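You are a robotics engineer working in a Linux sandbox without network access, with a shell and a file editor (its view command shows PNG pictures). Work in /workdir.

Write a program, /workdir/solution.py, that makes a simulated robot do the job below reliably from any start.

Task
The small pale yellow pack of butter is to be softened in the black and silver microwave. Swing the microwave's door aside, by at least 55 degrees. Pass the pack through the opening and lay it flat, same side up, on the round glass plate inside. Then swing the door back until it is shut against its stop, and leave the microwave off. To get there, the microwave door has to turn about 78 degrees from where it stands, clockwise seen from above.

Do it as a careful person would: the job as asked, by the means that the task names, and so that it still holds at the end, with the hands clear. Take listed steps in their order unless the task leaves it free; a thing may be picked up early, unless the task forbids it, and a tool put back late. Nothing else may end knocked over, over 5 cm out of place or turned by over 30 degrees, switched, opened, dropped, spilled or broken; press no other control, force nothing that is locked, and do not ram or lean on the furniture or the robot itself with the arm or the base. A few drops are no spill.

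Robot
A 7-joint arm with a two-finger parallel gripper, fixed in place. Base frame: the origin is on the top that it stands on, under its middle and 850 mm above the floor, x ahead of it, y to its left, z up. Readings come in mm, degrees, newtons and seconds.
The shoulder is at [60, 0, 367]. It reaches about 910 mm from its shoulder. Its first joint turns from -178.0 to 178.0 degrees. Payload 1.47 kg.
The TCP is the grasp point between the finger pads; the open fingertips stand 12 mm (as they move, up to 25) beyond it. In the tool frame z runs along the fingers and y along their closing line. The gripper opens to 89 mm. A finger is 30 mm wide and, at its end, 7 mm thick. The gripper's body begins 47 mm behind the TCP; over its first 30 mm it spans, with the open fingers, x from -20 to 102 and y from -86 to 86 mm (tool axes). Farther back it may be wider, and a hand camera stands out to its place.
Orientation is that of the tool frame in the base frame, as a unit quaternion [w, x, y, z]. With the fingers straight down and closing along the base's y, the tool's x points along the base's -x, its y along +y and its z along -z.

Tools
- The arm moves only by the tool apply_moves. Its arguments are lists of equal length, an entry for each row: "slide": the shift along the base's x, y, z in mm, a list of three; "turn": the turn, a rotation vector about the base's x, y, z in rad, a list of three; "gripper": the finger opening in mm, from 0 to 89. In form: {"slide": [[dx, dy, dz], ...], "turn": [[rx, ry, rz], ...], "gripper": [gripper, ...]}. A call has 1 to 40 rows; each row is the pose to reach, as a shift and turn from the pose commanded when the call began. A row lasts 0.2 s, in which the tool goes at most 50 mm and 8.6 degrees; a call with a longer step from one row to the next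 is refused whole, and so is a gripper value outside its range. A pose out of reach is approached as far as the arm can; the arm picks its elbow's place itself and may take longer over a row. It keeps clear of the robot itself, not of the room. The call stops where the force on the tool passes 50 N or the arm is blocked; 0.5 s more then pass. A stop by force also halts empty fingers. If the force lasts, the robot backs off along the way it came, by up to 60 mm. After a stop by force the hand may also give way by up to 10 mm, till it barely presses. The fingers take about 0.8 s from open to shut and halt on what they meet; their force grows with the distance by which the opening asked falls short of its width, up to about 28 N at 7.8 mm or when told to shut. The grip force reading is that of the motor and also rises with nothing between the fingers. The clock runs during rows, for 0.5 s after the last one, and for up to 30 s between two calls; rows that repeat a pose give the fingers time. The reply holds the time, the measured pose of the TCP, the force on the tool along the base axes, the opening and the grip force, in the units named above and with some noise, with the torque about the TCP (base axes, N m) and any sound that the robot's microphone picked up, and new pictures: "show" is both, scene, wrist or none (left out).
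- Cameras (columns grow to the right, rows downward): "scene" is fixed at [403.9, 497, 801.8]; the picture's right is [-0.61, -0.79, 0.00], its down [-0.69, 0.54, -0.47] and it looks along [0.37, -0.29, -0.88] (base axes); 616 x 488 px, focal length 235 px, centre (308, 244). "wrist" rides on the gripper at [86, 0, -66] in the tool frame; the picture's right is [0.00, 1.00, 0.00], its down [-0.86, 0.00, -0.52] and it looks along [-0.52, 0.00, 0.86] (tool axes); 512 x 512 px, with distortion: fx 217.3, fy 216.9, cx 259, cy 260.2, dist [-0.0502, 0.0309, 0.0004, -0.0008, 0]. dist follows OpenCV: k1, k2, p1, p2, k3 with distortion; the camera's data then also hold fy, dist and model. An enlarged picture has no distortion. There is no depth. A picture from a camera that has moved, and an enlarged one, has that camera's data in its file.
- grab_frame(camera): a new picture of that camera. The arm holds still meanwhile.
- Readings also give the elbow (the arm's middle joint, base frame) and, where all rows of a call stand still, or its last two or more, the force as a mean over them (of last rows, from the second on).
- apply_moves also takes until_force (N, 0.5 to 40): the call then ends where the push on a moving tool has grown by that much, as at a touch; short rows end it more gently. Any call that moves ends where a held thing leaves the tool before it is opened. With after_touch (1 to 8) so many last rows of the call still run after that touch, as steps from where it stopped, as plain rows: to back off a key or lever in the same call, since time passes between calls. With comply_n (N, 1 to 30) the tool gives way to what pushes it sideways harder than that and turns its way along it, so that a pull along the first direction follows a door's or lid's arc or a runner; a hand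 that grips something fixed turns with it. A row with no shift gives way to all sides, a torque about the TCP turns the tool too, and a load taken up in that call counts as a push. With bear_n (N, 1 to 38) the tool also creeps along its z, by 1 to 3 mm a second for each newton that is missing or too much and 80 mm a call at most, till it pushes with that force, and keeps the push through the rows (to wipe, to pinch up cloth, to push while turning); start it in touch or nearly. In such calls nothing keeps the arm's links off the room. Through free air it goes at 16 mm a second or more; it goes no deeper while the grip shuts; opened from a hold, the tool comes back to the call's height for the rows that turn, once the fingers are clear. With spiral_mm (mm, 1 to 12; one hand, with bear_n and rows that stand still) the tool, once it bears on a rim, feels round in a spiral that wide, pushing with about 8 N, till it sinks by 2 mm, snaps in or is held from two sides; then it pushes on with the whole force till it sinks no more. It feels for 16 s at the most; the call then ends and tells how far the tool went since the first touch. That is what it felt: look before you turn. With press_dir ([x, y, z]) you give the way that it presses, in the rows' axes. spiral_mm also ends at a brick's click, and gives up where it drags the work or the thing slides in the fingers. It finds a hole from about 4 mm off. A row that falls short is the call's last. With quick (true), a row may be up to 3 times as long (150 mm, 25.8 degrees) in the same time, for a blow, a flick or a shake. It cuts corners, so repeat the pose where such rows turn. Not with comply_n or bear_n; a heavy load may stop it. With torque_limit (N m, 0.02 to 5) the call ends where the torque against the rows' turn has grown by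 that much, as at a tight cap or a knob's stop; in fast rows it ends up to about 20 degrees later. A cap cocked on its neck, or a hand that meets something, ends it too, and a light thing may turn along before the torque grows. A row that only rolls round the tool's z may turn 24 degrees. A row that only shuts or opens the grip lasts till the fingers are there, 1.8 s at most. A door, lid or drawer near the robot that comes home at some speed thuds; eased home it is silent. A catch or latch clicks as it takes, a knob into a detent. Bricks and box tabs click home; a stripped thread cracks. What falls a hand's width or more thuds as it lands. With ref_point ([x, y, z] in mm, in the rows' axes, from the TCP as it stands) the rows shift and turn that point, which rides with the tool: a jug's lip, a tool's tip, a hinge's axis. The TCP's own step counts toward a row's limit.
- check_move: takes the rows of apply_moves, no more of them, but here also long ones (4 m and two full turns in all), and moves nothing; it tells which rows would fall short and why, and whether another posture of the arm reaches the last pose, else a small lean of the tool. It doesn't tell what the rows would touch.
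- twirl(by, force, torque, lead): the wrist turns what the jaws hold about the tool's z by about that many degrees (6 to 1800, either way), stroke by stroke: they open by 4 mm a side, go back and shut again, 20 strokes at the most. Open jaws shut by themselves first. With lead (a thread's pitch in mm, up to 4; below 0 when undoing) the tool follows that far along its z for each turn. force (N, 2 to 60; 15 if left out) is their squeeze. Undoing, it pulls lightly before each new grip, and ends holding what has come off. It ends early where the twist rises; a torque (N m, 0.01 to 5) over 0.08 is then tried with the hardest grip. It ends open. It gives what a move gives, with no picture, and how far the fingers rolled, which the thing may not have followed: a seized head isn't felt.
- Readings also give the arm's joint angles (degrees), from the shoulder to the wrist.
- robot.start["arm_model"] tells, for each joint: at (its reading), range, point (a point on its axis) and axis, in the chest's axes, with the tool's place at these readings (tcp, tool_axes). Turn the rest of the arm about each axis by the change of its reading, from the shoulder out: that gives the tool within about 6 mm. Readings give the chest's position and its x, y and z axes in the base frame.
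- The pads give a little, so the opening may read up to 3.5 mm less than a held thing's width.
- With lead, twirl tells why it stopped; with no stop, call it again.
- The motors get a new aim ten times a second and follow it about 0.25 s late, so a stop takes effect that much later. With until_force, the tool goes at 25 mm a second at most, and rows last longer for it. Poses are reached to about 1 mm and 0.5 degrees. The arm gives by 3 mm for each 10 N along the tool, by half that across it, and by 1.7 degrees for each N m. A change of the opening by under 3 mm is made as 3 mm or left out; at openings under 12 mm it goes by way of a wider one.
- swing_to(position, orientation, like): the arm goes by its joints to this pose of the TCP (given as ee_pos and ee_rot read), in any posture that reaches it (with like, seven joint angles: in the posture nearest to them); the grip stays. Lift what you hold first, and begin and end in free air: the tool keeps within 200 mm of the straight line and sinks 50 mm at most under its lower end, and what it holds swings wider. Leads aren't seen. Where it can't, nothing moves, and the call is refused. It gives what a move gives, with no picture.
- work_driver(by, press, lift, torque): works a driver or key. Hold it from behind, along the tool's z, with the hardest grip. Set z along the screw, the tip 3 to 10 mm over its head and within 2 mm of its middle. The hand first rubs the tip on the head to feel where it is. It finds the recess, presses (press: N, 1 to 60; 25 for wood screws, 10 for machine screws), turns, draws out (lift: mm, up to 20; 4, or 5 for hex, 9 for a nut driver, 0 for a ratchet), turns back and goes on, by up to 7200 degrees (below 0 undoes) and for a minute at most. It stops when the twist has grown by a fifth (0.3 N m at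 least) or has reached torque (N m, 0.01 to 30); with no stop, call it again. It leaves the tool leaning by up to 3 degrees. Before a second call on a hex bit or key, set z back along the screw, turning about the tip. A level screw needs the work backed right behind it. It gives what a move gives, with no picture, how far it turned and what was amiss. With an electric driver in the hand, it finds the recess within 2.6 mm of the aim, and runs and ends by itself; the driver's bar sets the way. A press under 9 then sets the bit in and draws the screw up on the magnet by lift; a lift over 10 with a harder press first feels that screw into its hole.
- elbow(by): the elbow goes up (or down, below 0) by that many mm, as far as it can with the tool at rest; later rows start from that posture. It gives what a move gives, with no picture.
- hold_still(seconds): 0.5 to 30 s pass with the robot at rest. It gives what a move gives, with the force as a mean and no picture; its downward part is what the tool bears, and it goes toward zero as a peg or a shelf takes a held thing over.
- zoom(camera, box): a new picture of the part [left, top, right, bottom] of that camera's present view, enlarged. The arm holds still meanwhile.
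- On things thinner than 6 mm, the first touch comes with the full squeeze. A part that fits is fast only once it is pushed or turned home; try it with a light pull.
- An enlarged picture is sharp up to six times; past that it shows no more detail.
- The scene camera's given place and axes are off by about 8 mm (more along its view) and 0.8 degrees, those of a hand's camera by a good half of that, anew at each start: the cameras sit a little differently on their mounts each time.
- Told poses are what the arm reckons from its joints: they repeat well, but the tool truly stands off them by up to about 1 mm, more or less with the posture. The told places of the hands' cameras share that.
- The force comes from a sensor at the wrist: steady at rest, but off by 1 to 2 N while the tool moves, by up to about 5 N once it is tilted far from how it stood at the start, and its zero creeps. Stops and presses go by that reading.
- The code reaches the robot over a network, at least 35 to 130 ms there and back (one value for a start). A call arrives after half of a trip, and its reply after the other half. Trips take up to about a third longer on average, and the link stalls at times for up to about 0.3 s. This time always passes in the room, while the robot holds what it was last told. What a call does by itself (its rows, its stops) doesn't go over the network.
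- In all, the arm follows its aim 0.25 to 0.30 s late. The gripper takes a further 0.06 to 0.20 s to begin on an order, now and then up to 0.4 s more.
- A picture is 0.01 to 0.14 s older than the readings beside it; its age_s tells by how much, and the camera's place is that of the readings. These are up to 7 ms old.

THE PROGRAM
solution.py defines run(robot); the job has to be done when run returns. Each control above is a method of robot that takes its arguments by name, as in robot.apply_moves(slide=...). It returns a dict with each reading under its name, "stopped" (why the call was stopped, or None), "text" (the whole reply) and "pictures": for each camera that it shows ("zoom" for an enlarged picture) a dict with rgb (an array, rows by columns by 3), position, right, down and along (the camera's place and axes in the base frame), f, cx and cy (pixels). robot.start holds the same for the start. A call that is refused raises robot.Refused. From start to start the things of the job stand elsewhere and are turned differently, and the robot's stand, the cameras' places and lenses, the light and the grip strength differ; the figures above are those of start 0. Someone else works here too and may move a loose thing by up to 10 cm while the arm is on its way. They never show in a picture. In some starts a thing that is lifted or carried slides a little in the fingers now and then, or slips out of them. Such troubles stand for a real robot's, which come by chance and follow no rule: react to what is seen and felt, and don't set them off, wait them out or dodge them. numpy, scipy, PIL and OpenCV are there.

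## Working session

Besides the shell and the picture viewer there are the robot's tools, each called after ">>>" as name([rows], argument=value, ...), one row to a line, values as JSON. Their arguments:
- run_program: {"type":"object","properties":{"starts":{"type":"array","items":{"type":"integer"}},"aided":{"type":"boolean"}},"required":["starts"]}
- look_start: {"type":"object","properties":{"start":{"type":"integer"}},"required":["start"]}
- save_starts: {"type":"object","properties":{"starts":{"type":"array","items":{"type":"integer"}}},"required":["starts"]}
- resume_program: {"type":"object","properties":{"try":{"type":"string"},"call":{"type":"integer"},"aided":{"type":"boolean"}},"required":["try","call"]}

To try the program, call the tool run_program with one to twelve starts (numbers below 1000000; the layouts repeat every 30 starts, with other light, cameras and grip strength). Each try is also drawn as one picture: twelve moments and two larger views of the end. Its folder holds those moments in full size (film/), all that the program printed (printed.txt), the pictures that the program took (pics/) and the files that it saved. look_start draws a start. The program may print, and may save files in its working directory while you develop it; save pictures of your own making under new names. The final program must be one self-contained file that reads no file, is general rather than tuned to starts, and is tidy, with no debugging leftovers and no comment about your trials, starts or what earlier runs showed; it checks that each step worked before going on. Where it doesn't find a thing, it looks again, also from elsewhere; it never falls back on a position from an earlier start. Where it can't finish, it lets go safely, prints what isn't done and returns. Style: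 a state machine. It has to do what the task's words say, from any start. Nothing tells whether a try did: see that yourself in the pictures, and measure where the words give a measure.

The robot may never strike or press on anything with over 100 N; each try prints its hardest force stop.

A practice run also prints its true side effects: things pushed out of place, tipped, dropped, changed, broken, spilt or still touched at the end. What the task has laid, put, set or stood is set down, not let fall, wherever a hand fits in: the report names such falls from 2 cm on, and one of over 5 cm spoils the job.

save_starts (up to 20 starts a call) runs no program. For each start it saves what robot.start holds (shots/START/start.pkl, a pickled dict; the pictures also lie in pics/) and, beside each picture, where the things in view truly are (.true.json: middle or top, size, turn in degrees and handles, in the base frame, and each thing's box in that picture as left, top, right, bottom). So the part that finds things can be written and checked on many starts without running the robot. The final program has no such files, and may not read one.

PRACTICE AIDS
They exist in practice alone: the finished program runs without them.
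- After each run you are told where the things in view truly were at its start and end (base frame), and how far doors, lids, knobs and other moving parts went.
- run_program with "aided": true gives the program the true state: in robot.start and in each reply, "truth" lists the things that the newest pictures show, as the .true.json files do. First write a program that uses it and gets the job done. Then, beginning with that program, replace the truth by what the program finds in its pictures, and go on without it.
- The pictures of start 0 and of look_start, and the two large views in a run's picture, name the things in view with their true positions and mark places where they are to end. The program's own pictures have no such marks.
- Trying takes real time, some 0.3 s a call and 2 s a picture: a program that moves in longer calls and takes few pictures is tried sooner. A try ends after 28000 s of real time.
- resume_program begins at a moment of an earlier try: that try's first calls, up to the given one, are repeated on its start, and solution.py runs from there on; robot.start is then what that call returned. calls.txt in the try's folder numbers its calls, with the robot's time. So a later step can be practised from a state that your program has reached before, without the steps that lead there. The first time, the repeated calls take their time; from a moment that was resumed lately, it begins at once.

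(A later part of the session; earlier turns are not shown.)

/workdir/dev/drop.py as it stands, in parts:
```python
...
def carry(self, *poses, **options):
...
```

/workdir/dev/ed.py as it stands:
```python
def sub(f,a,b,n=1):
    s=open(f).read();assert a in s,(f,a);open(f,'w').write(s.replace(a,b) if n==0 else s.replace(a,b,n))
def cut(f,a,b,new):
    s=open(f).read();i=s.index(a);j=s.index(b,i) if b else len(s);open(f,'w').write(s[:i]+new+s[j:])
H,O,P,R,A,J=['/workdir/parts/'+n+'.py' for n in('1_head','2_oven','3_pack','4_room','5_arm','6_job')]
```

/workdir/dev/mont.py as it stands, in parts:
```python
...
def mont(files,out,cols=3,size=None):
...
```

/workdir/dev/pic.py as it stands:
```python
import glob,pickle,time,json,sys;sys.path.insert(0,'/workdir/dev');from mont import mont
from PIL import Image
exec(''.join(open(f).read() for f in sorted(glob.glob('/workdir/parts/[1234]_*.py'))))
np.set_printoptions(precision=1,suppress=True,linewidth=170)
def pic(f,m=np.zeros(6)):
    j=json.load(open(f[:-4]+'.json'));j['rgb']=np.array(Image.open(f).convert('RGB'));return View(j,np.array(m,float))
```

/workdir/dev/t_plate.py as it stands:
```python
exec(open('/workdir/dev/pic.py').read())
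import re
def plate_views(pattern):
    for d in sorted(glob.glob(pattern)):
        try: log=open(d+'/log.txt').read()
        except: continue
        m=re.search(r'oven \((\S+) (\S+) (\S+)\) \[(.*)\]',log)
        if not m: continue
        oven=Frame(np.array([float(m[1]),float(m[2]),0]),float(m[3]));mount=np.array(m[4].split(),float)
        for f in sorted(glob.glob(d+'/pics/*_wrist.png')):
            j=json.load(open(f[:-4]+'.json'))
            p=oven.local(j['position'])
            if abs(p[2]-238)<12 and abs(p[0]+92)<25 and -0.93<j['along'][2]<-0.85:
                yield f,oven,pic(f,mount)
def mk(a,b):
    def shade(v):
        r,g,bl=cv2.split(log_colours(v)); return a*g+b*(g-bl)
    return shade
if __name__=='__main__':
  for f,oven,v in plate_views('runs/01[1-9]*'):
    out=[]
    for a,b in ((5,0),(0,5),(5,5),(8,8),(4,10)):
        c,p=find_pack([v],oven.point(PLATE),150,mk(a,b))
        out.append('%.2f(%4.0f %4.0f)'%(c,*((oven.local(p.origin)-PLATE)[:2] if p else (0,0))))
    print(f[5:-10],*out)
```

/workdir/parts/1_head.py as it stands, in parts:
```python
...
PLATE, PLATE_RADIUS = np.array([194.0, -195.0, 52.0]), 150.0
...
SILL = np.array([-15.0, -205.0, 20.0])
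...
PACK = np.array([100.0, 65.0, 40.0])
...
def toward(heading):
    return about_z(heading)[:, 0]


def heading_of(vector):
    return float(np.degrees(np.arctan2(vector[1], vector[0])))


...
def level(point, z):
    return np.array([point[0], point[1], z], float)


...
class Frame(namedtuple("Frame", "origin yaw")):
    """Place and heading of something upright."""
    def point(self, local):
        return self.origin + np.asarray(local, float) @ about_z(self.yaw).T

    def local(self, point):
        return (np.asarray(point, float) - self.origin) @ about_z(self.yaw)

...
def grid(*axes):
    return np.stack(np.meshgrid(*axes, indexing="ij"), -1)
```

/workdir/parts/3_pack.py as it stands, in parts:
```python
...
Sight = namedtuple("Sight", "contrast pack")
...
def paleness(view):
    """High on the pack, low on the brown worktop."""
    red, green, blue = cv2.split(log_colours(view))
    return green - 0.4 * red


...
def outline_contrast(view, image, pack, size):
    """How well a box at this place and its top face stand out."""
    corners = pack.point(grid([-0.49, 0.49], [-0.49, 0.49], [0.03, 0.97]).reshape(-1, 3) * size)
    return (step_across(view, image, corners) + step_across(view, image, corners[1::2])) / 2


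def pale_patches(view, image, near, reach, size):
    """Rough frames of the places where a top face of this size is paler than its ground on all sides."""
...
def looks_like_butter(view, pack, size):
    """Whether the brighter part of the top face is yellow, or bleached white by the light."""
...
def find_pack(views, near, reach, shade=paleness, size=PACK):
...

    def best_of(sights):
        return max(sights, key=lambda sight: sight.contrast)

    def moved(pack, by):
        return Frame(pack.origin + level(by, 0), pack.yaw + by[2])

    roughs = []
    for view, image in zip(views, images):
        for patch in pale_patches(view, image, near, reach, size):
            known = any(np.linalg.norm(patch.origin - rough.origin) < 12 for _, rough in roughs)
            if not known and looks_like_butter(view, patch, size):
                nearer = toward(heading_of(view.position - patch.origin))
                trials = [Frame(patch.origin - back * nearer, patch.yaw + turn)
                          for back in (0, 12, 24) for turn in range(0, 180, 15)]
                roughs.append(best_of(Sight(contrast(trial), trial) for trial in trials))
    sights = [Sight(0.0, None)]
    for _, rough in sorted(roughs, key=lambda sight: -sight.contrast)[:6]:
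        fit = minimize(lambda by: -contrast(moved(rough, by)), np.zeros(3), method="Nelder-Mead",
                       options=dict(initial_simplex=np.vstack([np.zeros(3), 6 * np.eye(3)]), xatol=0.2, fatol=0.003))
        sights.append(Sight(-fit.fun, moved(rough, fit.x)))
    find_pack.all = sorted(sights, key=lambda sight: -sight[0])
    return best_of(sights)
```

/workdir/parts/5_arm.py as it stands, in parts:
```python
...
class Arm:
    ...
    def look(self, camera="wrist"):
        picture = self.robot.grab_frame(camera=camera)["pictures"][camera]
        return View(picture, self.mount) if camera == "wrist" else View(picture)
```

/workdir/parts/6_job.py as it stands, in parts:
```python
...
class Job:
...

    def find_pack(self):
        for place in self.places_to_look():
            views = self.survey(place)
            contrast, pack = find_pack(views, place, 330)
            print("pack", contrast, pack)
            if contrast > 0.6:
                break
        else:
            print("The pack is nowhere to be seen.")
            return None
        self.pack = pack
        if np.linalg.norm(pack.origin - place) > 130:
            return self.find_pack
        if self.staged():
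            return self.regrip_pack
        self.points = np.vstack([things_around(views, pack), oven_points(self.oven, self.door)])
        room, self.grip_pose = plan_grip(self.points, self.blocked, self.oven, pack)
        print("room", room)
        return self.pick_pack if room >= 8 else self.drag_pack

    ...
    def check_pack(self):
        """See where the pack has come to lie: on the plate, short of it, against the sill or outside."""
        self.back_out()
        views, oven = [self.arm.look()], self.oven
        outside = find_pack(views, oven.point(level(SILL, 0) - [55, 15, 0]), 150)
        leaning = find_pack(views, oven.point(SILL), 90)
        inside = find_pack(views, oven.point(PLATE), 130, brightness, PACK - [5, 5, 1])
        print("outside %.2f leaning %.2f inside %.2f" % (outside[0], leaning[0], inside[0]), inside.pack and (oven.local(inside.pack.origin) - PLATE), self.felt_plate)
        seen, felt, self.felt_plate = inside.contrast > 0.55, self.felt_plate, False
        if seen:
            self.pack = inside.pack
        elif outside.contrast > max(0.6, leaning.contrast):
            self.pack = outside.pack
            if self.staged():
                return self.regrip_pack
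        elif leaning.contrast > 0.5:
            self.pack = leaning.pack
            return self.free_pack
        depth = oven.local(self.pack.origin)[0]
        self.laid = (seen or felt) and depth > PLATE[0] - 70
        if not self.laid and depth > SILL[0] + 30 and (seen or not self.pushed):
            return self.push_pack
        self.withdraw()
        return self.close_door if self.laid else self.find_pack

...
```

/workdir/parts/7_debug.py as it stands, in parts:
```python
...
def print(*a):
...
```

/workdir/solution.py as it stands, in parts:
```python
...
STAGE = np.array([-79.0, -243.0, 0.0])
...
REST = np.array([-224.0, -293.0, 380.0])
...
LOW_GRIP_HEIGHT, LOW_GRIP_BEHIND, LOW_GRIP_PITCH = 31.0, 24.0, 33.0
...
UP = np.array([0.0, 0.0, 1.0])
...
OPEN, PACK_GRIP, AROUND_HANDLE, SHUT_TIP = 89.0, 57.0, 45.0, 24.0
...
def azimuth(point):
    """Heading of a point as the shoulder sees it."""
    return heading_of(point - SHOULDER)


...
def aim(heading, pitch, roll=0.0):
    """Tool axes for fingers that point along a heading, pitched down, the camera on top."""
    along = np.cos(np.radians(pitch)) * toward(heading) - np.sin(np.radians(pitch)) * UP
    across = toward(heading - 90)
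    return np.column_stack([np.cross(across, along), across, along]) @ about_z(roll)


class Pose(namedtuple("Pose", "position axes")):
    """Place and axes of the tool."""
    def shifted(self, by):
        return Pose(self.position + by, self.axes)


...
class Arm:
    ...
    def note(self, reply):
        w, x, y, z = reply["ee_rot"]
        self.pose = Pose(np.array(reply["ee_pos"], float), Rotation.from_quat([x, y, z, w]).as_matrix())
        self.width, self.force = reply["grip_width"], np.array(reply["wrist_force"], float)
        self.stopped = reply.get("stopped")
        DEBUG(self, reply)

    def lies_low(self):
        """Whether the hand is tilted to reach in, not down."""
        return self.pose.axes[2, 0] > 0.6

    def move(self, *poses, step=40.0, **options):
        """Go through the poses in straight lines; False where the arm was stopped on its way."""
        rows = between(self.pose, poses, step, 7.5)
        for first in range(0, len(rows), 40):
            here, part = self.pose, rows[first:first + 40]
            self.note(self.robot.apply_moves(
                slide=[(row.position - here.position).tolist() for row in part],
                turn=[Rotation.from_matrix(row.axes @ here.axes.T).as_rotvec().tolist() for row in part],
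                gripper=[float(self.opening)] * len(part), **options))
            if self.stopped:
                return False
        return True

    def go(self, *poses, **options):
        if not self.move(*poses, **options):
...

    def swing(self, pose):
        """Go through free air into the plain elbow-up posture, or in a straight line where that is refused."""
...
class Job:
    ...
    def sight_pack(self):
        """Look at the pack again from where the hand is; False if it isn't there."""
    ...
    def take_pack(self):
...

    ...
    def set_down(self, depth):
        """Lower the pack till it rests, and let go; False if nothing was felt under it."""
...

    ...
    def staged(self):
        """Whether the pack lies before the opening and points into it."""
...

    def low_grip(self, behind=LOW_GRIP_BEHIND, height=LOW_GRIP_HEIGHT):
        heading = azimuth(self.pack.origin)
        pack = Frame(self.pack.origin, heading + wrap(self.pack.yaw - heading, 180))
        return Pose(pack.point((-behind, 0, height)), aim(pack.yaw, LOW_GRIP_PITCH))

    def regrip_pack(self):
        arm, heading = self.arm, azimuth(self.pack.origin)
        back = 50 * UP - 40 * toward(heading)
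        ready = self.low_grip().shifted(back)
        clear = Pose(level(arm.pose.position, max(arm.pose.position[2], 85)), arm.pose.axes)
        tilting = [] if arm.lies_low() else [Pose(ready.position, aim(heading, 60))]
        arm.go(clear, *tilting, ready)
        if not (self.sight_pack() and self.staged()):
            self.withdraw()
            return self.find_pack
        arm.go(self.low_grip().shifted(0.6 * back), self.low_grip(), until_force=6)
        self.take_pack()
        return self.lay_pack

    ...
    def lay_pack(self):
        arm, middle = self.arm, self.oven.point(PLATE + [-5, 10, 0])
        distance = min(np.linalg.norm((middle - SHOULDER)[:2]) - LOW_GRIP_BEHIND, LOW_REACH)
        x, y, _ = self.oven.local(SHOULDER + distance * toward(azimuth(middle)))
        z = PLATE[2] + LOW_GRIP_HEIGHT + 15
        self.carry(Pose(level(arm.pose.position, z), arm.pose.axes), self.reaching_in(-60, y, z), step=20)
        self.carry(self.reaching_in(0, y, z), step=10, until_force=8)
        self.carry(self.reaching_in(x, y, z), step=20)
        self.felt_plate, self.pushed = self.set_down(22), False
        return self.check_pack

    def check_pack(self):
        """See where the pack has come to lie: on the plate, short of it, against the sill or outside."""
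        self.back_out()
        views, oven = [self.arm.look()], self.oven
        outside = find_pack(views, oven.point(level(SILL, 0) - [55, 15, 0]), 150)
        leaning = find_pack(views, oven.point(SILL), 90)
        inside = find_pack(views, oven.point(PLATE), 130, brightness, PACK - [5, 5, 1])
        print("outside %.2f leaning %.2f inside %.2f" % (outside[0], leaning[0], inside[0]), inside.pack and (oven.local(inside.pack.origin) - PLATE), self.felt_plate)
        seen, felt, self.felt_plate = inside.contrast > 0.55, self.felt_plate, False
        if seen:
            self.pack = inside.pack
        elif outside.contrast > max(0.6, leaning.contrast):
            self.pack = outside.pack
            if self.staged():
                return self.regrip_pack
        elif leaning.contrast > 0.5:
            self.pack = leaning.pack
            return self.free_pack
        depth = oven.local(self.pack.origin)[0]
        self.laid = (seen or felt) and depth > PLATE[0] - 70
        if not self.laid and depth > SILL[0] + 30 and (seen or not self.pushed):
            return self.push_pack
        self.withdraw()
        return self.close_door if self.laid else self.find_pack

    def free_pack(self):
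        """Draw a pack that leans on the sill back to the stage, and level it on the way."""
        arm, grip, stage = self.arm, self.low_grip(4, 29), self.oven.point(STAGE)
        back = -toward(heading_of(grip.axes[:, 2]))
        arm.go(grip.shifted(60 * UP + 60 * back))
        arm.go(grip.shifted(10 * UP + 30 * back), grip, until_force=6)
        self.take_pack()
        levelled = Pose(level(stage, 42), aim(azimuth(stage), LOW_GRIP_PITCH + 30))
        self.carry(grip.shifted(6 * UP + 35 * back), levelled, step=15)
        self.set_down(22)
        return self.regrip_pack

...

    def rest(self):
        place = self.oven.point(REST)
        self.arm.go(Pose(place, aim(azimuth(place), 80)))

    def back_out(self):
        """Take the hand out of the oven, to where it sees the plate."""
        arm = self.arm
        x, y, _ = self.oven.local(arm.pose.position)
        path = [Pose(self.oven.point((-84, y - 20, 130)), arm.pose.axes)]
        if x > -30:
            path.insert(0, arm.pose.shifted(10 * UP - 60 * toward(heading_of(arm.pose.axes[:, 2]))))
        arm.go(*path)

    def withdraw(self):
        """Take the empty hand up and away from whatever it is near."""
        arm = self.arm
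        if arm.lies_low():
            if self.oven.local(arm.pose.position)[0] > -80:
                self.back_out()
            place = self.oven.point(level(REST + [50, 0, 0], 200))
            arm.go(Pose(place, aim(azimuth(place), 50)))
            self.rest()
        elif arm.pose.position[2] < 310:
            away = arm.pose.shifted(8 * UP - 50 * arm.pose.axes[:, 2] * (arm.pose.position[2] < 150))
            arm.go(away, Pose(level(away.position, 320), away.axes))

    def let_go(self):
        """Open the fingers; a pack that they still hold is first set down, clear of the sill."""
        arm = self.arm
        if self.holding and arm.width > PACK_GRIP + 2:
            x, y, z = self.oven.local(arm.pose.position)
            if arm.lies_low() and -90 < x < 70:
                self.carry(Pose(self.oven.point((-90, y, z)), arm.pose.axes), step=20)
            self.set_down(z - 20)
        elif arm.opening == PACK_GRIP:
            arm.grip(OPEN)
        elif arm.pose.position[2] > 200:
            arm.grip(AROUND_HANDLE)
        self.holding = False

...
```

View /workdir/view/m.png

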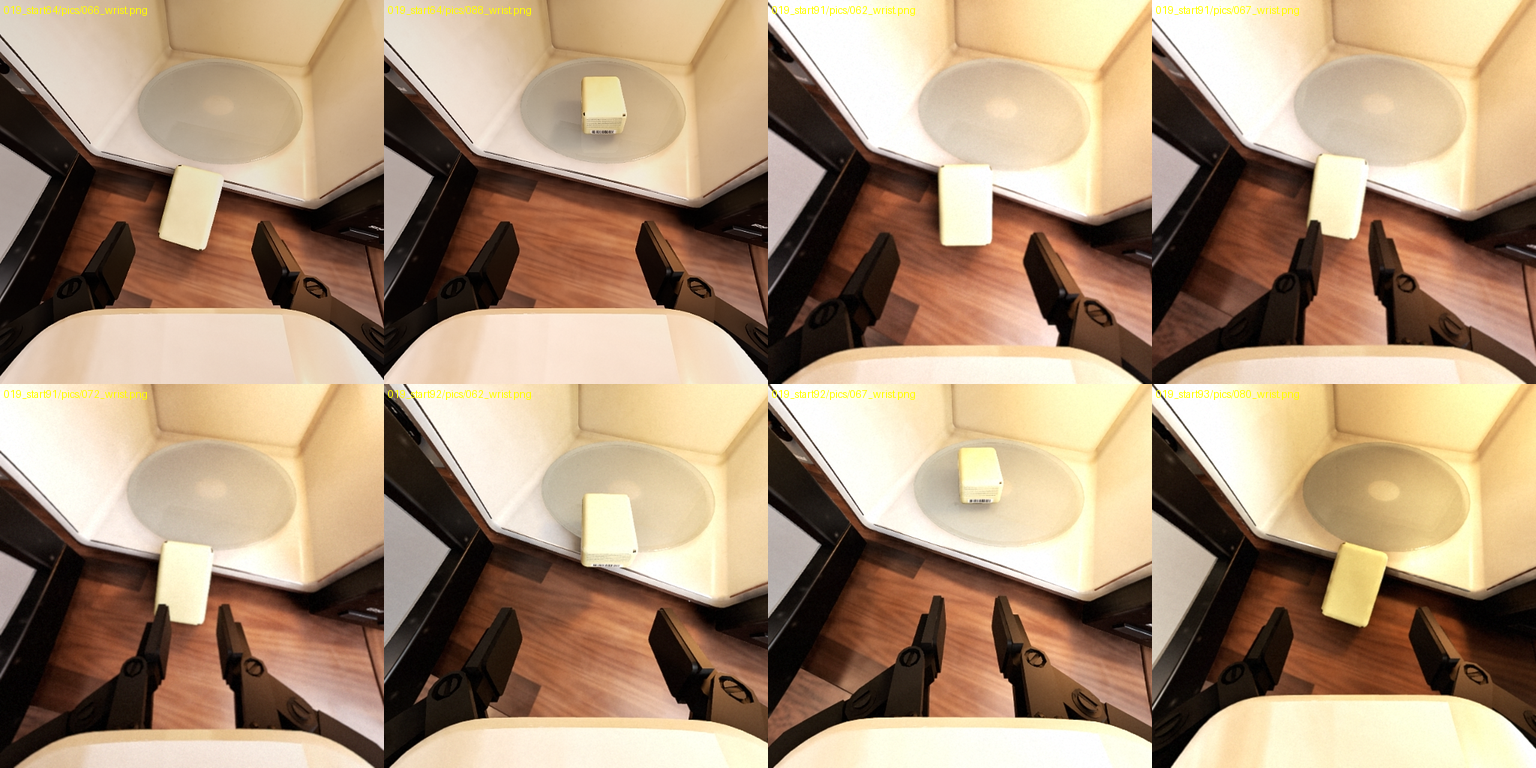

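```bash
cd /workdir && python3 - <<'E'
exec(open('dev/ed.py').read())
cut(P,'def find_pack(',None,'''def best_of(sights):
    return max(sights, key=lambda sight: sight.contrast)


def refine(contrast, roughs):
    """The best fit near the most promising of these rough sights."""
    def moved(pack, by):
        return Frame(pack.origin + level(by, 0), pack.yaw + by[2])

    options = dict(initial_simplex=np.vstack([np.zeros(3), 6 * np.eye(3)]), xatol=0.2, fatol=0.003)
    sights = [Sight(0.0, None)]
    for _, rough in sorted(roughs, key=lambda sight: -sight.contrast)[:6]:
        fit = minimize(lambda by: -contrast(moved(rough, by)), np.zeros(3), method="Nelder-Mead", options=options)
        sights.append(Sight(-fit.fun, moved(rough, fit.x)))
    return best_of(sights)


def find_pack(views, near, reach, shade=paleness, size=PACK):
    """The best box on the level of `near` and within reach of it, by all these views together."""
    images = [shade(view) for view in views]

    def contrast(pack):
        return np.mean([outline_contrast(view, image, pack, size) for view, image in zip(views, images)])

    roughs = []
    for view, image in zip(views, images):
        for patch in pale_patches(view, image, near, reach, size):
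            known = any(np.linalg.norm(patch.origin - rough.origin) < 12 for _, rough in roughs)
            if not known and looks_like_butter(view, patch, size):
                nearer = toward(heading_of(view.position - patch.origin))
                trials = [Frame(patch.origin - back * nearer, patch.yaw + turn)
                          for back in (0, 12, 24) for turn in range(0, 180, 15)]
                roughs.append(best_of(Sight(contrast(trial), trial) for trial in trials))
    return refine(contrast, roughs)


def find_leaning_pack(view, oven):
    """The best box at the sill, at the mean height of a pack with one end on the sill."""
    image = paleness(view)

    def contrast(pack):
        return outline_contrast(view, image, pack, PACK)

    places = oven.point(SILL + grid([-12, 0, 12, 24], np.arange(-80, 81, 8), [0]).reshape(-1, 3))
    trials = [Frame(place, oven.yaw + turn) for place in places for turn in (-10, 0, 10, 20, 30, 40)]
    return refine(contrast, [Sight(contrast(trial), trial) for trial in trials])
''')
sub(J,'''        views, oven = [self.arm.look()], self.oven
        outside = find_pack(views, oven.point(level(SILL, 0) - [55, 15, 0]), 150)
        leaning = find_pack(views, oven.point(SILL), 90)
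        inside = find_pack(views, oven''','''        view, oven = self.arm.look(), self.oven
        outside = find_pack([view], oven.point(level(SILL, 0) - [55, 15, 0]), 150)
        leaning = find_leaning_pack(view, oven)
        inside = find_pack([view], oven''')
E
cat > /tmp/o.py <<'E'
exec(open('/workdir/dev/t_plate.py').read().split("if __name__")[0])
for f,oven,v in plate_views('runs/01[5-9]*'):
    if '019_start91' in f and int(f.split('/')[-1][:3])>75: continue
    t=time.time();c,p=find_leaning_pack(v,oven);t=time.time()-t
    print(f[5:-10],'lean %.2f'%c,(oven.local(p.origin)+[654,593,0])[:2].round(),round(p.yaw-oven.yaw),'flat %.2f'%find_pack([v],oven.point((-70,-220,0)),150)[0],'in %.2f'%find_pack([v],oven.point(PLATE),130,brightness,PACK-[5,5,1])[0],'%.1fs'%t)
E
python3 /tmp/o.py
```

```text
015_start60/pics/059 lean 0.11 [642. 444.] 5 flat 0.99 in 0.27 0.3s
015_start60/pics/088 lean 0.29 [624. 341.] 2 flat 0.25 in 0.71 0.3s
015_start64/pics/066 lean 0.21 [639. 333.] 3 flat 0.23 in 0.84 0.2s
015_start90/pics/059 lean 0.16 [638. 314.] 8 flat 0.80 in 0.40 0.2s
015_start90/pics/095 lean 0.20 [638. 338.] -3 flat 0.25 in 0.73 0.2s
015_start91/pics/062 lean 0.23 [635. 338.] 5 flat 0.21 in 0.71 0.3s
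015_start92/pics/063 lean 0.21 [640. 342.] 2 flat 0.21 in 0.73 0.3s
015_start95/pics/084 lean 0.12 [653. 317.] 2 flat 0.99 in 0.33 0.3s
015_start95/pics/111 lean 0.15 [643. 325.] 2 flat 0.99 in 0.39 0.2s
015_start95/pics/139 lean 0.22 [643. 339.] -1 flat 0.23 in 0.75 0.2s
015_start96/pics/093 lean 0.16 [650. 331.] 1 flat 0.98 in 0.38 0.2s
015_start96/pics/122 lean 0.19 [635. 342.] 2 flat 0.22 in 0.72 0.2s
016_start90/pics/059 lean 0.13 [633. 363.] 7 flat 0.99 in 0.22 0.2s
016_start90/pics/110 lean 0.12 [661. 309.] 20 flat 0.99 in 0.29 0.2s
016_start90/pics/138 lean 0.31 [641. 407.] 21 flat 0.98 in 0.29 0.3s
016_start90/pics/182 lean 0.16 [643. 339.] -8 flat 0.99 in 0.30 0.3s
016_start90/pics/256 lean 0.19 [639. 343.] -6 flat 0.25 in 0.83 0.2s
016_start92/pics/064 lean 0.24 [638. 337.] -10 flat 0.22 in 0.79 0.3s
016_start93/pics/083 lean 0.23 [637. 343.] -3 flat 0.25 in 0.83 0.3s
016_start95/pics/064 lean 0.18 [639. 345.] -1 flat 0.24 in 0.86 0.3s
018_start64/pics/066 lean 0.58 [663. 380.] 2 flat 0.47 in 0.36 0.2s
018_start91/pics/061 lean 0.73 [632. 393.] 21 flat 0.61 in 0.28 0.3s
018_start92/pics/062 lean 0.70 [629. 390.] 19 flat 0.45 in 0.36 0.3s
018_start93/pics/080 lean 0.79 [637. 387.] 4 flat 0.64 in 0.39 0.2s
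019_start64/pics/066 lean 0.66 [632. 384.] 2 flat 0.64 in 0.35 0.2s
019_start64/pics/088 lean 0.34 [623. 334.] 0 flat 0.24 in 0.85 0.2s
019_start91/pics/062 lean 0.62 [645. 394.] 22 flat 0.51 in 0.37 0.2s
019_start91/pics/067 lean 0.60 [651. 396.] 14 flat 0.53 in 0.29 0.2s
019_start91/pics/072 lean 0.61 [653. 397.] 8 flat 0.45 in 0.37 0.2s
019_start92/pics/062 lean 0.24 [639. 340.] -3 flat 0.21 in 0.87 0.2s
019_start92/pics/067 lean 0.16 [639. 374.] 11 flat 0.00 in 0.83 0.2s
019_start93/pics/080 lean 0.76 [647. 390.] 1 flat 0.61 in 0.38 0.2s
019_start93/pics/101 lean 0.23 [638. 341.] -6 flat 0.25 in 0.80 0.2s
```

```bash
cd /workdir && python3 - <<'E'
exec(open('dev/ed.py').read())
sub(J,'elif outside.contrast > max(0.6, leaning.contrast):','elif outside.contrast > 0.7:')
sub(J,'elif leaning.contrast > 0.5:','elif leaning.contrast > 0.47:')
sub(J,'height=LOW_GRIP_HEIGHT):','height=LOW_GRIP_HEIGHT, pitch=LOW_GRIP_PITCH):')
sub(J,'aim(pack.yaw, LOW_GRIP_PITCH))','aim(pack.yaw, pitch))')
cut(J,'        arm, grip, stage = self.arm','        self.set_down(22)\n        return self.regrip_pack','''        arm, stage = self.arm, self.oven.point(STAGE)
        pitch, lean = 25, 29
        grip = self.low_grip(behind=4, height=29, pitch=pitch)
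        back = -toward(heading_of(grip.axes[:, 2]))
        arm.go(grip.shifted(60 * UP + 60 * back))
        arm.go(grip.shifted(10 * UP + 30 * back), grip, until_force=6)
        self.take_pack()
        self.carry(grip.shifted(8 * UP + 35 * back), Pose(level(stage, 60), aim(azimuth(stage), pitch)),
                   Pose(level(stage, 44), aim(azimuth(stage), pitch + lean)), step=15)
''')
sub(J,'        self.set_down(22)\n        return self.regrip_pack','        self.set_down(24)\n        return self.regrip_pack')
sub(J,'if not (self.sight_pack() and self.staged()):','if arm.twisted() or not (self.sight_pack() and self.staged()):')
cut(J,'    def rest(self):','    def let_go','''    def rest(self):
        """Go to a place high above the door, and into the plain posture."""
        place = self.oven.point(REST)
        pose = Pose(place, aim(azimuth(place), 80))
        if self.arm.move(pose):
            self.arm.swing(pose)

    def back_out(self):
        """Take the open hand out of the oven, to where it sees the plate."""
        arm = self.arm
        x, y, _ = self.oven.local(arm.pose.position)
        path = [Pose(self.oven.point((-84, y - 20, 130)), arm.pose.axes)]
        if x > -30:
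            path.insert(0, arm.pose.shifted(10 * UP - 60 * toward(heading_of(arm.pose.axes[:, 2]))))
        arm.opening = OPEN
        arm.go(*path)

    def withdraw(self):
        """Take the empty hand up and away from whatever it is near."""
        arm = self.arm
        if arm.lies_low():
            if self.oven.local(arm.pose.position)[0] > -80:
                self.back_out()
            place = self.oven.point(level(REST + [50, 0, 0], 200))
            arm.go(Pose(place, aim(azimuth(place), 50)))
        elif arm.pose.position[2] < 310:
            away = arm.pose.shifted(8 * UP - 50 * arm.pose.axes[:, 2] * (arm.pose.position[2] < 150))
            arm.go(away, Pose(level(away.position, 320), away.axes))
        self.rest()

''')
sub(A,'''        self.stopped = reply''','''        self.joints, self.stopped = reply["joint angles"], reply''')
sub(A,'''    def move(self''','''    def twisted(self):
        """Whether the elbow or the wrist has rolled far out of the plain posture."""
        return max(abs(self.joints[2]), abs(self.joints[4])) > 70

    def move(self''')
E
sed -i 's/^DROPS = .*/DROPS = {437: 645, 453: 705, 298: 660, 56: 690}/' dev/drop.py
cat parts/*.py dev/drop.py > solution.py; python3 -c "import solution"
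```

```text
(no output)
```

>>> run_program(starts=[91,92,64])

```text
start 91: the program ran to its end; ended at 160 s after 82 calls; force stops 0; side effects: none; picture: runs/020_start91/film.png
truly, at the start (base frame, mm): microwave door middle [668.0, 406.0, 151.0], turned to 0.0 degrees (shut 0.0, open 100.0); butter pack middle [436.0, 70.0, 20.0], turned -119.0 degrees; microwave plate top [848.0, 398.0, 52.0], turned -90.0 degrees; microwave time dial middle [643.0, 162.0, 157.0], turned to -0.0 degrees (shut 0.0, open 330.0)
truly, at the end (base frame, mm): microwave door middle [668.0, 406.0, 151.0], turned to 0.0 degrees (shut 0.0, open 100.0); butter pack middle [834.0, 400.0, 72.0], turned -158.0 degrees; microwave time dial middle [643.0, 162.0, 157.0], turned to -0.0 degrees (shut 0.0, open 330.0); microwave stop button middle [652.0, 184.0, 49.0], slid to -0.0 (shut 0.0, open 2.0); microwave start button middle [652.0, 140.0, 49.0], slid to -0.0 (shut 0.0, open 2.0)
truly, parts that move: microwave door turns from 0 (shut) to 100 (open) degrees: 0 at the start, 0 to 77.9 on the way, 0 at the end; microwave time dial turns from 0 (shut) to 330 (open) degrees: -0 at the start, -0 to -0 on the way, -0 at the end; microwave stop button slides from 0 (shut) to 2 (open) mm: -0 at the start, -0 to -0 on the way, -0 at the end; microwave start button slides from 0 (shut) to 2 (open) mm: -0 at the start, -0 to -0 on the way, -0 at the end; microwave turntable turns from 0 (shut) to 90 (open) degrees: 0 at the start, 0 to 0 on the way, -0 at the end; odds unit top drawer slides from 0 (shut) to 410 (open) mm: 0 at the start, 0 to 0 on the way, 0 at the end; sandwich press plate turns from 0 (shut) to 100 (open) degrees: -0 at the start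, -0 to -0 on the way, -0 at the end; sandwich press switch turns from -7 (shut) to 7 (open) degrees: -7 at the start, -7 to -7 on the way, -7 at the end
oven (653 593 0) [-1.2 -1.6  0.3  0.1  0.4 -0. ]
pack 0.78 (437 71 241)
room 18.00
forced drop 645 [646.3 390.5  97.7]
lay_pack: forced
outside 0.41 leaning 0.71 inside 0.35 [46.7 60.9  0. ] False
outside 0.21 leaning 0.22 inside 0.83 [-11.7  -1.5   0. ] True
gap -0.50 0.50

start 92: the program ran to its end; ended at 167 s after 82 calls; force stops 0; side effects: none; picture: runs/020_start92/film.png
truly, at the start (base frame, mm): microwave door middle [668.0, 406.0, 151.0], turned to 0.0 degrees (shut 0.0, open 100.0); butter pack middle [453.0, 12.0, 20.0], turned -165.0 degrees; sandwich press plate middle [320.0, -233.0, 93.0], turned to -0.0 degrees (shut 0.0, open 100.0); microwave time dial middle [643.0, 162.0, 157.0], turned to -0.0 degrees (shut 0.0, open 330.0); sandwich press middle [320.0, -256.0, 34.0], turned -180.0 degrees; rice cooker heat dial middle [737.0, -137.0, 52.0], turned to 210.0 degrees (shut 210.0, open 0.0); rice cooker lid middle [829.0, -229.0, 215.0], turned -135.0 degrees
truly, at the end (base frame, mm): microwave door middle [668.0, 406.0, 151.0], turned to 0.0 degrees (shut 0.0, open 100.0); butter pack middle [832.0, 401.0, 72.0], turned -158.0 degrees; microwave time dial middle [643.0, 162.0, 157.0], turned to -0.0 degrees (shut 0.0, open 330.0); microwave stop button middle [652.0, 184.0, 49.0], slid to -0.0 (shut 0.0, open 2.0); microwave start button middle [652.0, 140.0, 49.0], slid to -0.0 (shut 0.0, open 2.0)
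truly, parts that move: microwave door turns from 0 (shut) to 100 (open) degrees: 0 at the start, 0 to 77.7 on the way, 0 at the end; sandwich press plate turns from 0 (shut) to 100 (open) degrees: -0 at the start, -0 to -0 on the way, -0 at the end; microwave time dial turns from 0 (shut) to 330 (open) degrees: -0 at the start, -0 to -0 on the way, -0 at the end; rice cooker heat dial turns from 210 (shut) to 0 (open) degrees: 210 at the start, 210 to 210 on the way, 210 at the end; microwave stop button slides from 0 (shut) to 2 (open) mm: -0 at the start, -0 to -0 on the way, -0 at the end; microwave start button slides from 0 (shut) to 2 (open) mm: -0 at the start, -0 to -0 on the way, -0 at the end; microwave turntable turns from 0 (shut) to 90 (open) degrees: 0 at the start, 0 to 1 on the way, 0.9 at the end; odds unit top drawer slides from 0 (shut) to 410 (open) mm: 0 at the start, 0 to 0 on the way, 0 at the end
oven (654 592 0) [-5.1  2.9  2.8 -0.1 -0.2 -0.3]
pack 0.85 (453 13 15)
room 18.00
forced drop 705 [710.7 390.7  98. ]
lay_pack: forced
outside 0.44 leaning 0.52 inside 0.31 [ 35.1 -92.3  -0. ] False
outside 0.22 leaning 0.24 inside 0.77 [-15.6   0.4  -0. ] True
gap -0.50 1.50

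start 64: the program ran to its end; ended at 277 s after 137 calls; force stops 0; side effects: none; picture: runs/020_start64/film.png
truly, at the start (base frame, mm): microwave door middle [406.0, -668.0, 151.0], turned to 0.0 degrees (shut 0.0, open 100.0); butter pack middle [57.0, -286.0, 20.0], turned 33.0 degrees; microwave time dial middle [162.0, -643.0, 157.0], turned to -0.0 degrees (shut 0.0, open 330.0); microwave start button middle [140.0, -652.0, 49.0], slid to -0.0 (shut 0.0, open 2.0); sandwich press plate middle [-233.0, -320.0, 93.0], turned to -0.0 degrees (shut 0.0, open 100.0); microwave stop button middle [184.0, -652.0, 49.0], slid to -0.0 (shut 0.0, open 2.0); sandwich press switch middle [-119.0, -210.0, 28.0], turned to -7.0 degrees (shut -7.0, open 7.0); rice cooker heat dial middle [-137.0, -737.0, 52.0], turned to 210.0 degrees (shut 210.0, open 0.0); sandwich press middle [-256.0, -320.0, 34.0], turned 90.0 degrees
truly, at the end (base frame, mm): microwave door middle [406.0, -668.0, 151.0], turned to 0.0 degrees (shut 0.0, open 100.0); microwave time dial middle [162.0, -643.0, 157.0], turned to -0.0 degrees (shut 0.0, open 330.0); microwave stop button middle [184.0, -652.0, 49.0], slid to -0.0 (shut 0.0, open 2.0); microwave start button middle [140.0, -652.0, 49.0], slid to -0.0 (shut 0.0, open 2.0)
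truly, parts that move: microwave door turns from 0 (shut) to 100 (open) degrees: 0 at the start, 0 to 78.1 on the way, 0 at the end; microwave time dial turns from 0 (shut) to 330 (open) degrees: -0 at the start, -0 to -0 on the way, -0 at the end; microwave start button slides from 0 (shut) to 2 (open) mm: -0 at the start, -0 to -0 on the way, -0 at the end; sandwich press plate turns from 0 (shut) to 100 (open) degrees: -0 at the start, -0 to -0 on the way, -0 at the end; microwave stop button slides from 0 (shut) to 2 (open) mm: -0 at the start, -0 to -0 on the way, -0 at the end; sandwich press switch turns from -7 (shut) to 7 (open) degrees: -7 at the start, -7 to -7 on the way, -7 at the end; rice cooker heat dial turns from 210 (shut) to 0 (open) degrees: 210 at the start, 210 to 210 on the way, 210 at the end; microwave turntable turns from 0 (shut) to 90 (open) degrees: 0 at the start, 0 to 0.1 on the way, 0.1 at the end
oven (594 -653 -90) [ 0.3  3.6 -7.   0.2 -0.1  0.1]
pack 0.82 (57 -286 33)
room 18.00
pack 0.79 (66 -236 32)
room 17.13
swing refused
pack 0.79 (66 -236 32)
room 3.74
drag [ -18.7 -148.8    0. ] [-0.7  0.4 -0.7]
pack 0.93 (49 -380 31)
room 18.00
forced drop 690 [696.2 382.1  97.7]
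lay_pack: forced
outside 0.24 leaning 0.35 inside 0.36 [ 43.2 -96.2   0. ] False
push_pack: stopped in row 7: the force on the tool changed by as much as was asked; the commanded pose now lies on the row's line, as far along as the tool got
outside 0.42 leaning 0.52 inside 0.35 [ 43.2 -98.6   0. ] False
outside 0.23 leaning 0.22 inside 0.83 [-36.7  -8.3   0. ] True
gap 0.00 1.00
```

```bash
cd /workdir && awk '/== pick_pack/{p=1} p' runs/020_start64/log.txt | cut -c1-125 | head -36;  grep -A30 "forced drop" runs/020_start64/log.txt | cut -c1-125; python3 - <<'E'
exec(open('dev/t_plate.py').read().split("if __name__")[0])
F=[f for f,o,v in plate_views('runs/020_start64')]+[f for f,o,v in plate_views('runs/020_start92')];print(F)
mont(F[:4],'view/m.png',4,384)
E
```

```text
== pick_pack
    61.7 [  57.1 -286.4  300.3] F [ 0.1 -0.1  0.2] g 88.80 0.00 [ -87  -36   -3  153   -2   63 -121]  
    63.9 [  57.4 -286.8  157.9] F [ 0.2 -0.2  0.4] g 88.80 0.10 [ -87  -15   -4  166   -2   30 -121]  
    67.5 [  57.3 -286.7   83. ] F [ 0.2 -0.2  0.3] g 88.80 0.00 [ -84    5   -5  166    4   10 -127]  
sight 0.83 (69 -236 31)
    69.8 [  56.7 -285.6  319.3] F [ 0.   0.  -0.1] g 88.80 0.10 [ -86  -37   -4  151   -2   66 -121]  
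    73.0 [ 300.3 -431.2  380.4] F [ 0.  -0.1  0.2] g 88.80 0.00 [-90  -5  28 116   3  58  -2]  
    74.4 [ 299.7 -430.7  380.2] F [-0.1  0.   0.5] g 88.80 0.10 [-62  -5   1 116   0  58   0]  
== find
    75.2 [ 299.6 -430.5  379.9] F [0.  0.  0.2] g 88.80 0.00 [-62  -5   1 116   0  58   0]  
    77.3 [ 118.2 -391.2  315.8] F [ 0.4 -0.8 -0.5] g 88.80 0.00 [-71   2 -11 114   0  83   0]  
    78.7 [ 113.6 -316.1  315.8] F [ 0.1 -0.6 -0.3] g 88.80 0.00 [-81 -12   1 130   0  82   0]  
    79.8 [  37.6 -318.5  316. ] F [ 0.4 -0.6 -0.1] g 88.80 0.00 [-91 -12  -3 130   0  82   0]  
    81.9 [  38.2 -392.8  315.8] F [ 0.3 -0.7 -0.2] g 88.80 0.10 [-90   2  -4 115   0  83   0]  
pack 0.79 (66 -236 32)
room 17.13
== pick_pack
swing refused
    92.8 [  55.  -244.2  299.7] F [ 0.2 -0.3 -0.1] g 88.80 0.10 [ -90  -47   -1  159   -1   68 -123]  
    95.0 [  53.8 -244.4  158.7] F [ 0.  -0.3  0.2] g 88.80 0.00 [ -90  -26   -2  173   -2   32 -122]  
    98.7 [  55.  -244.1   82.5] F [ 0.  -0.3  0.3] g 88.80 0.00 [ -88    0   -3  173   -2    7 -122]  
sight 0.47 (72 -210 120)
    101.0 [  55.6 -243.4  319.5] F [ 0.  -0.1 -0.4] g 88.80 0.10 [ -90  -48   -1  156   -1   71 -122]  
    104.3 [ 300.5 -430.4  380.8] F [-0.2  0.7  0.1] g 88.80 0.10 [-100   -6   38  116    4   59   -3]  
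    106.0 [ 299.7 -430.6  380. ] F [-0.1  0.1  0.2] g 88.80 0.00 [-62  -5   1 116   0  58   0]  
== find
    106.8 [ 300.  -430.6  380.2] F [-0.1 -0.2  0.2] g 88.80 0.10 [-62  -5   1 116   0  58   0]  
    108.0 [ 113.6 -392.2  316.3] F [ 0.4 -0.8 -0.1] g 88.80 0.10 [-71   2 -11 114   0  82  -1]  
    109.3 [ 109.9 -316.6  315.6] F [ 0.3 -0.6 -0.2] g 88.80 0.10 [-81 -12   0 130   0  81   0]  
    111.2 [  35.2 -318.1  315.5] F [ 0.3 -0.4  0. ] g 88.80 0.10 [-91 -12  -3 130   0  81   0]  
    113.2 [  34.9 -392.7  315.8] F [ 0.5 -0.5 -0.1] g 88.80 0.10 [-90   2  -4 115   0  82   0]  
pack 0.79 (66 -236 32)
room 3.74
== drag_pack
drag [ -18.7 -148.8    0. ] [-0.7  0.4 -0.7]
    122.6 [ 121.2 -266.   163.9] F [ 0.1 -1.4 -0.3] g 0.00 23.00 [-75  15  17 134 -26  78  78]  
forced drop 690 [696.2 382.1  97.7]
lay_pack: forced
== recover
    196.8 [ 383.7 -693.7   98.2] F [-0.6  0.3  0.1] g 88.80 0.10 [-69  70  20  78  36 -34 -42]  
== check_pack
    198.2 [ 362.3 -569.8  130.2] F [-0.3  0.1  0.1] g 88.80 0.00 [-79  56  32 114  31 -54 -35]  
outside 0.24 leaning 0.35 inside 0.36 [ 43.2 -96.2   0. ] False
== push_pack
    200.6 [ 368.2 -584.    81.9] F [-0.5  1.  -0.1] g 35.20 0.10 [-76  64  28 106  28 -53 -34]  
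    203.8 [ 369.  -637.3   83.6] F [-0.6  2.1  0.7] g 35.20 0.70 [-76  67  26  95  28 -45 -37]  stopped in row 7: the force o
push_pack: stopped in row 7: the force on the tool changed by as much as was asked; the commanded pose now lies on the row's 
== recover
== check_pack
    205.1 [ 348.1 -570.4  128.8] F [-0.4  0.5 -0.2] g 88.80 0.00 [-81  55  31 117  29 -53 -34]  
outside 0.42 leaning 0.52 inside 0.35 [ 43.2 -98.6   0. ] False
== free_pack
    207.1 [ 387.1 -602.4  109.2] F [-0.4  0.5  0.1] g 88.80 0.10 [-66  70  26  91  41 -62 -36]  
    211.3 [ 391.8 -661.7   49.4] F [-0.4  0.4 -0.2] g 88.80 0.20 [-61  86  22  64  43 -51 -41]  
    213.1 [ 391.7 -661.2   49.8] F [-1.3  3.2  1.1] g 63.10 25.90 [-61  86  22  64  43 -51 -41]  
    216.2 [ 350.8 -575.3   42.7] F [ 0.   0.2 -2.5] g 62.80 25.90 [-69  54  12 109  24 -20 -27]  
    218.8 [ 350.7 -575.4   29. ] F [-0.3  0.2 -2.5] g 61.20 14.30 [-70  56  12 108  23 -21 -27]  stopped in row 10: the force
    220.0 [ 350.3 -576.5   29.7] F [-0.4  0.3 -0.2] g 88.80 0.00 [-70  56  12 108  23 -21 -27]  
== regrip_pack
    222.4 [ 317.4 -508.3   80.6] F [-0.5  0.4 -0.2] g 88.80 0.00 [-84  57  22 130   4 -61 -22]  
sight 0.84 (352 -576 116)
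    226.2 [ 342.  -554.2   29.9] F [-0.5  0.5  0. ] g 88.80 0.20 [-79  68  20 113   5 -57 -22]  
    228.1 [ 342.4 -554.3   31.6] F [0.4 0.  3.6] g 61.20 16.00 [-79  68  20 113   5 -57 -22]  
== lay_pack
    230.2 [ 383.1 -593.3   96.8] F [-0.2  0.8 -2.7] g 61.20 15.30 [-68  60  20 104  31 -48 -28]  
    233.2 [ 382.9 -654.1   98. ] F [-0.7  0.5 -2.6] g 61.20 15.60 [-67  64  15  91  31 -38 -30]  
    235.4 [ 384.  -780.4   98. ] F [-0.5  0.8 -2.5] g 61.20 15.50 [-56  87 -15  45  45  -7 -23]  
['runs/020_start64/pics/126_wrist.png', 'runs/020_start64/pics/131_wrist.png', 'runs/020_start64/pics/151_wrist.png', 'runs/020_start92/pics/063_wrist.png', 'runs/020_start92/pics/085_wrist.png']
```

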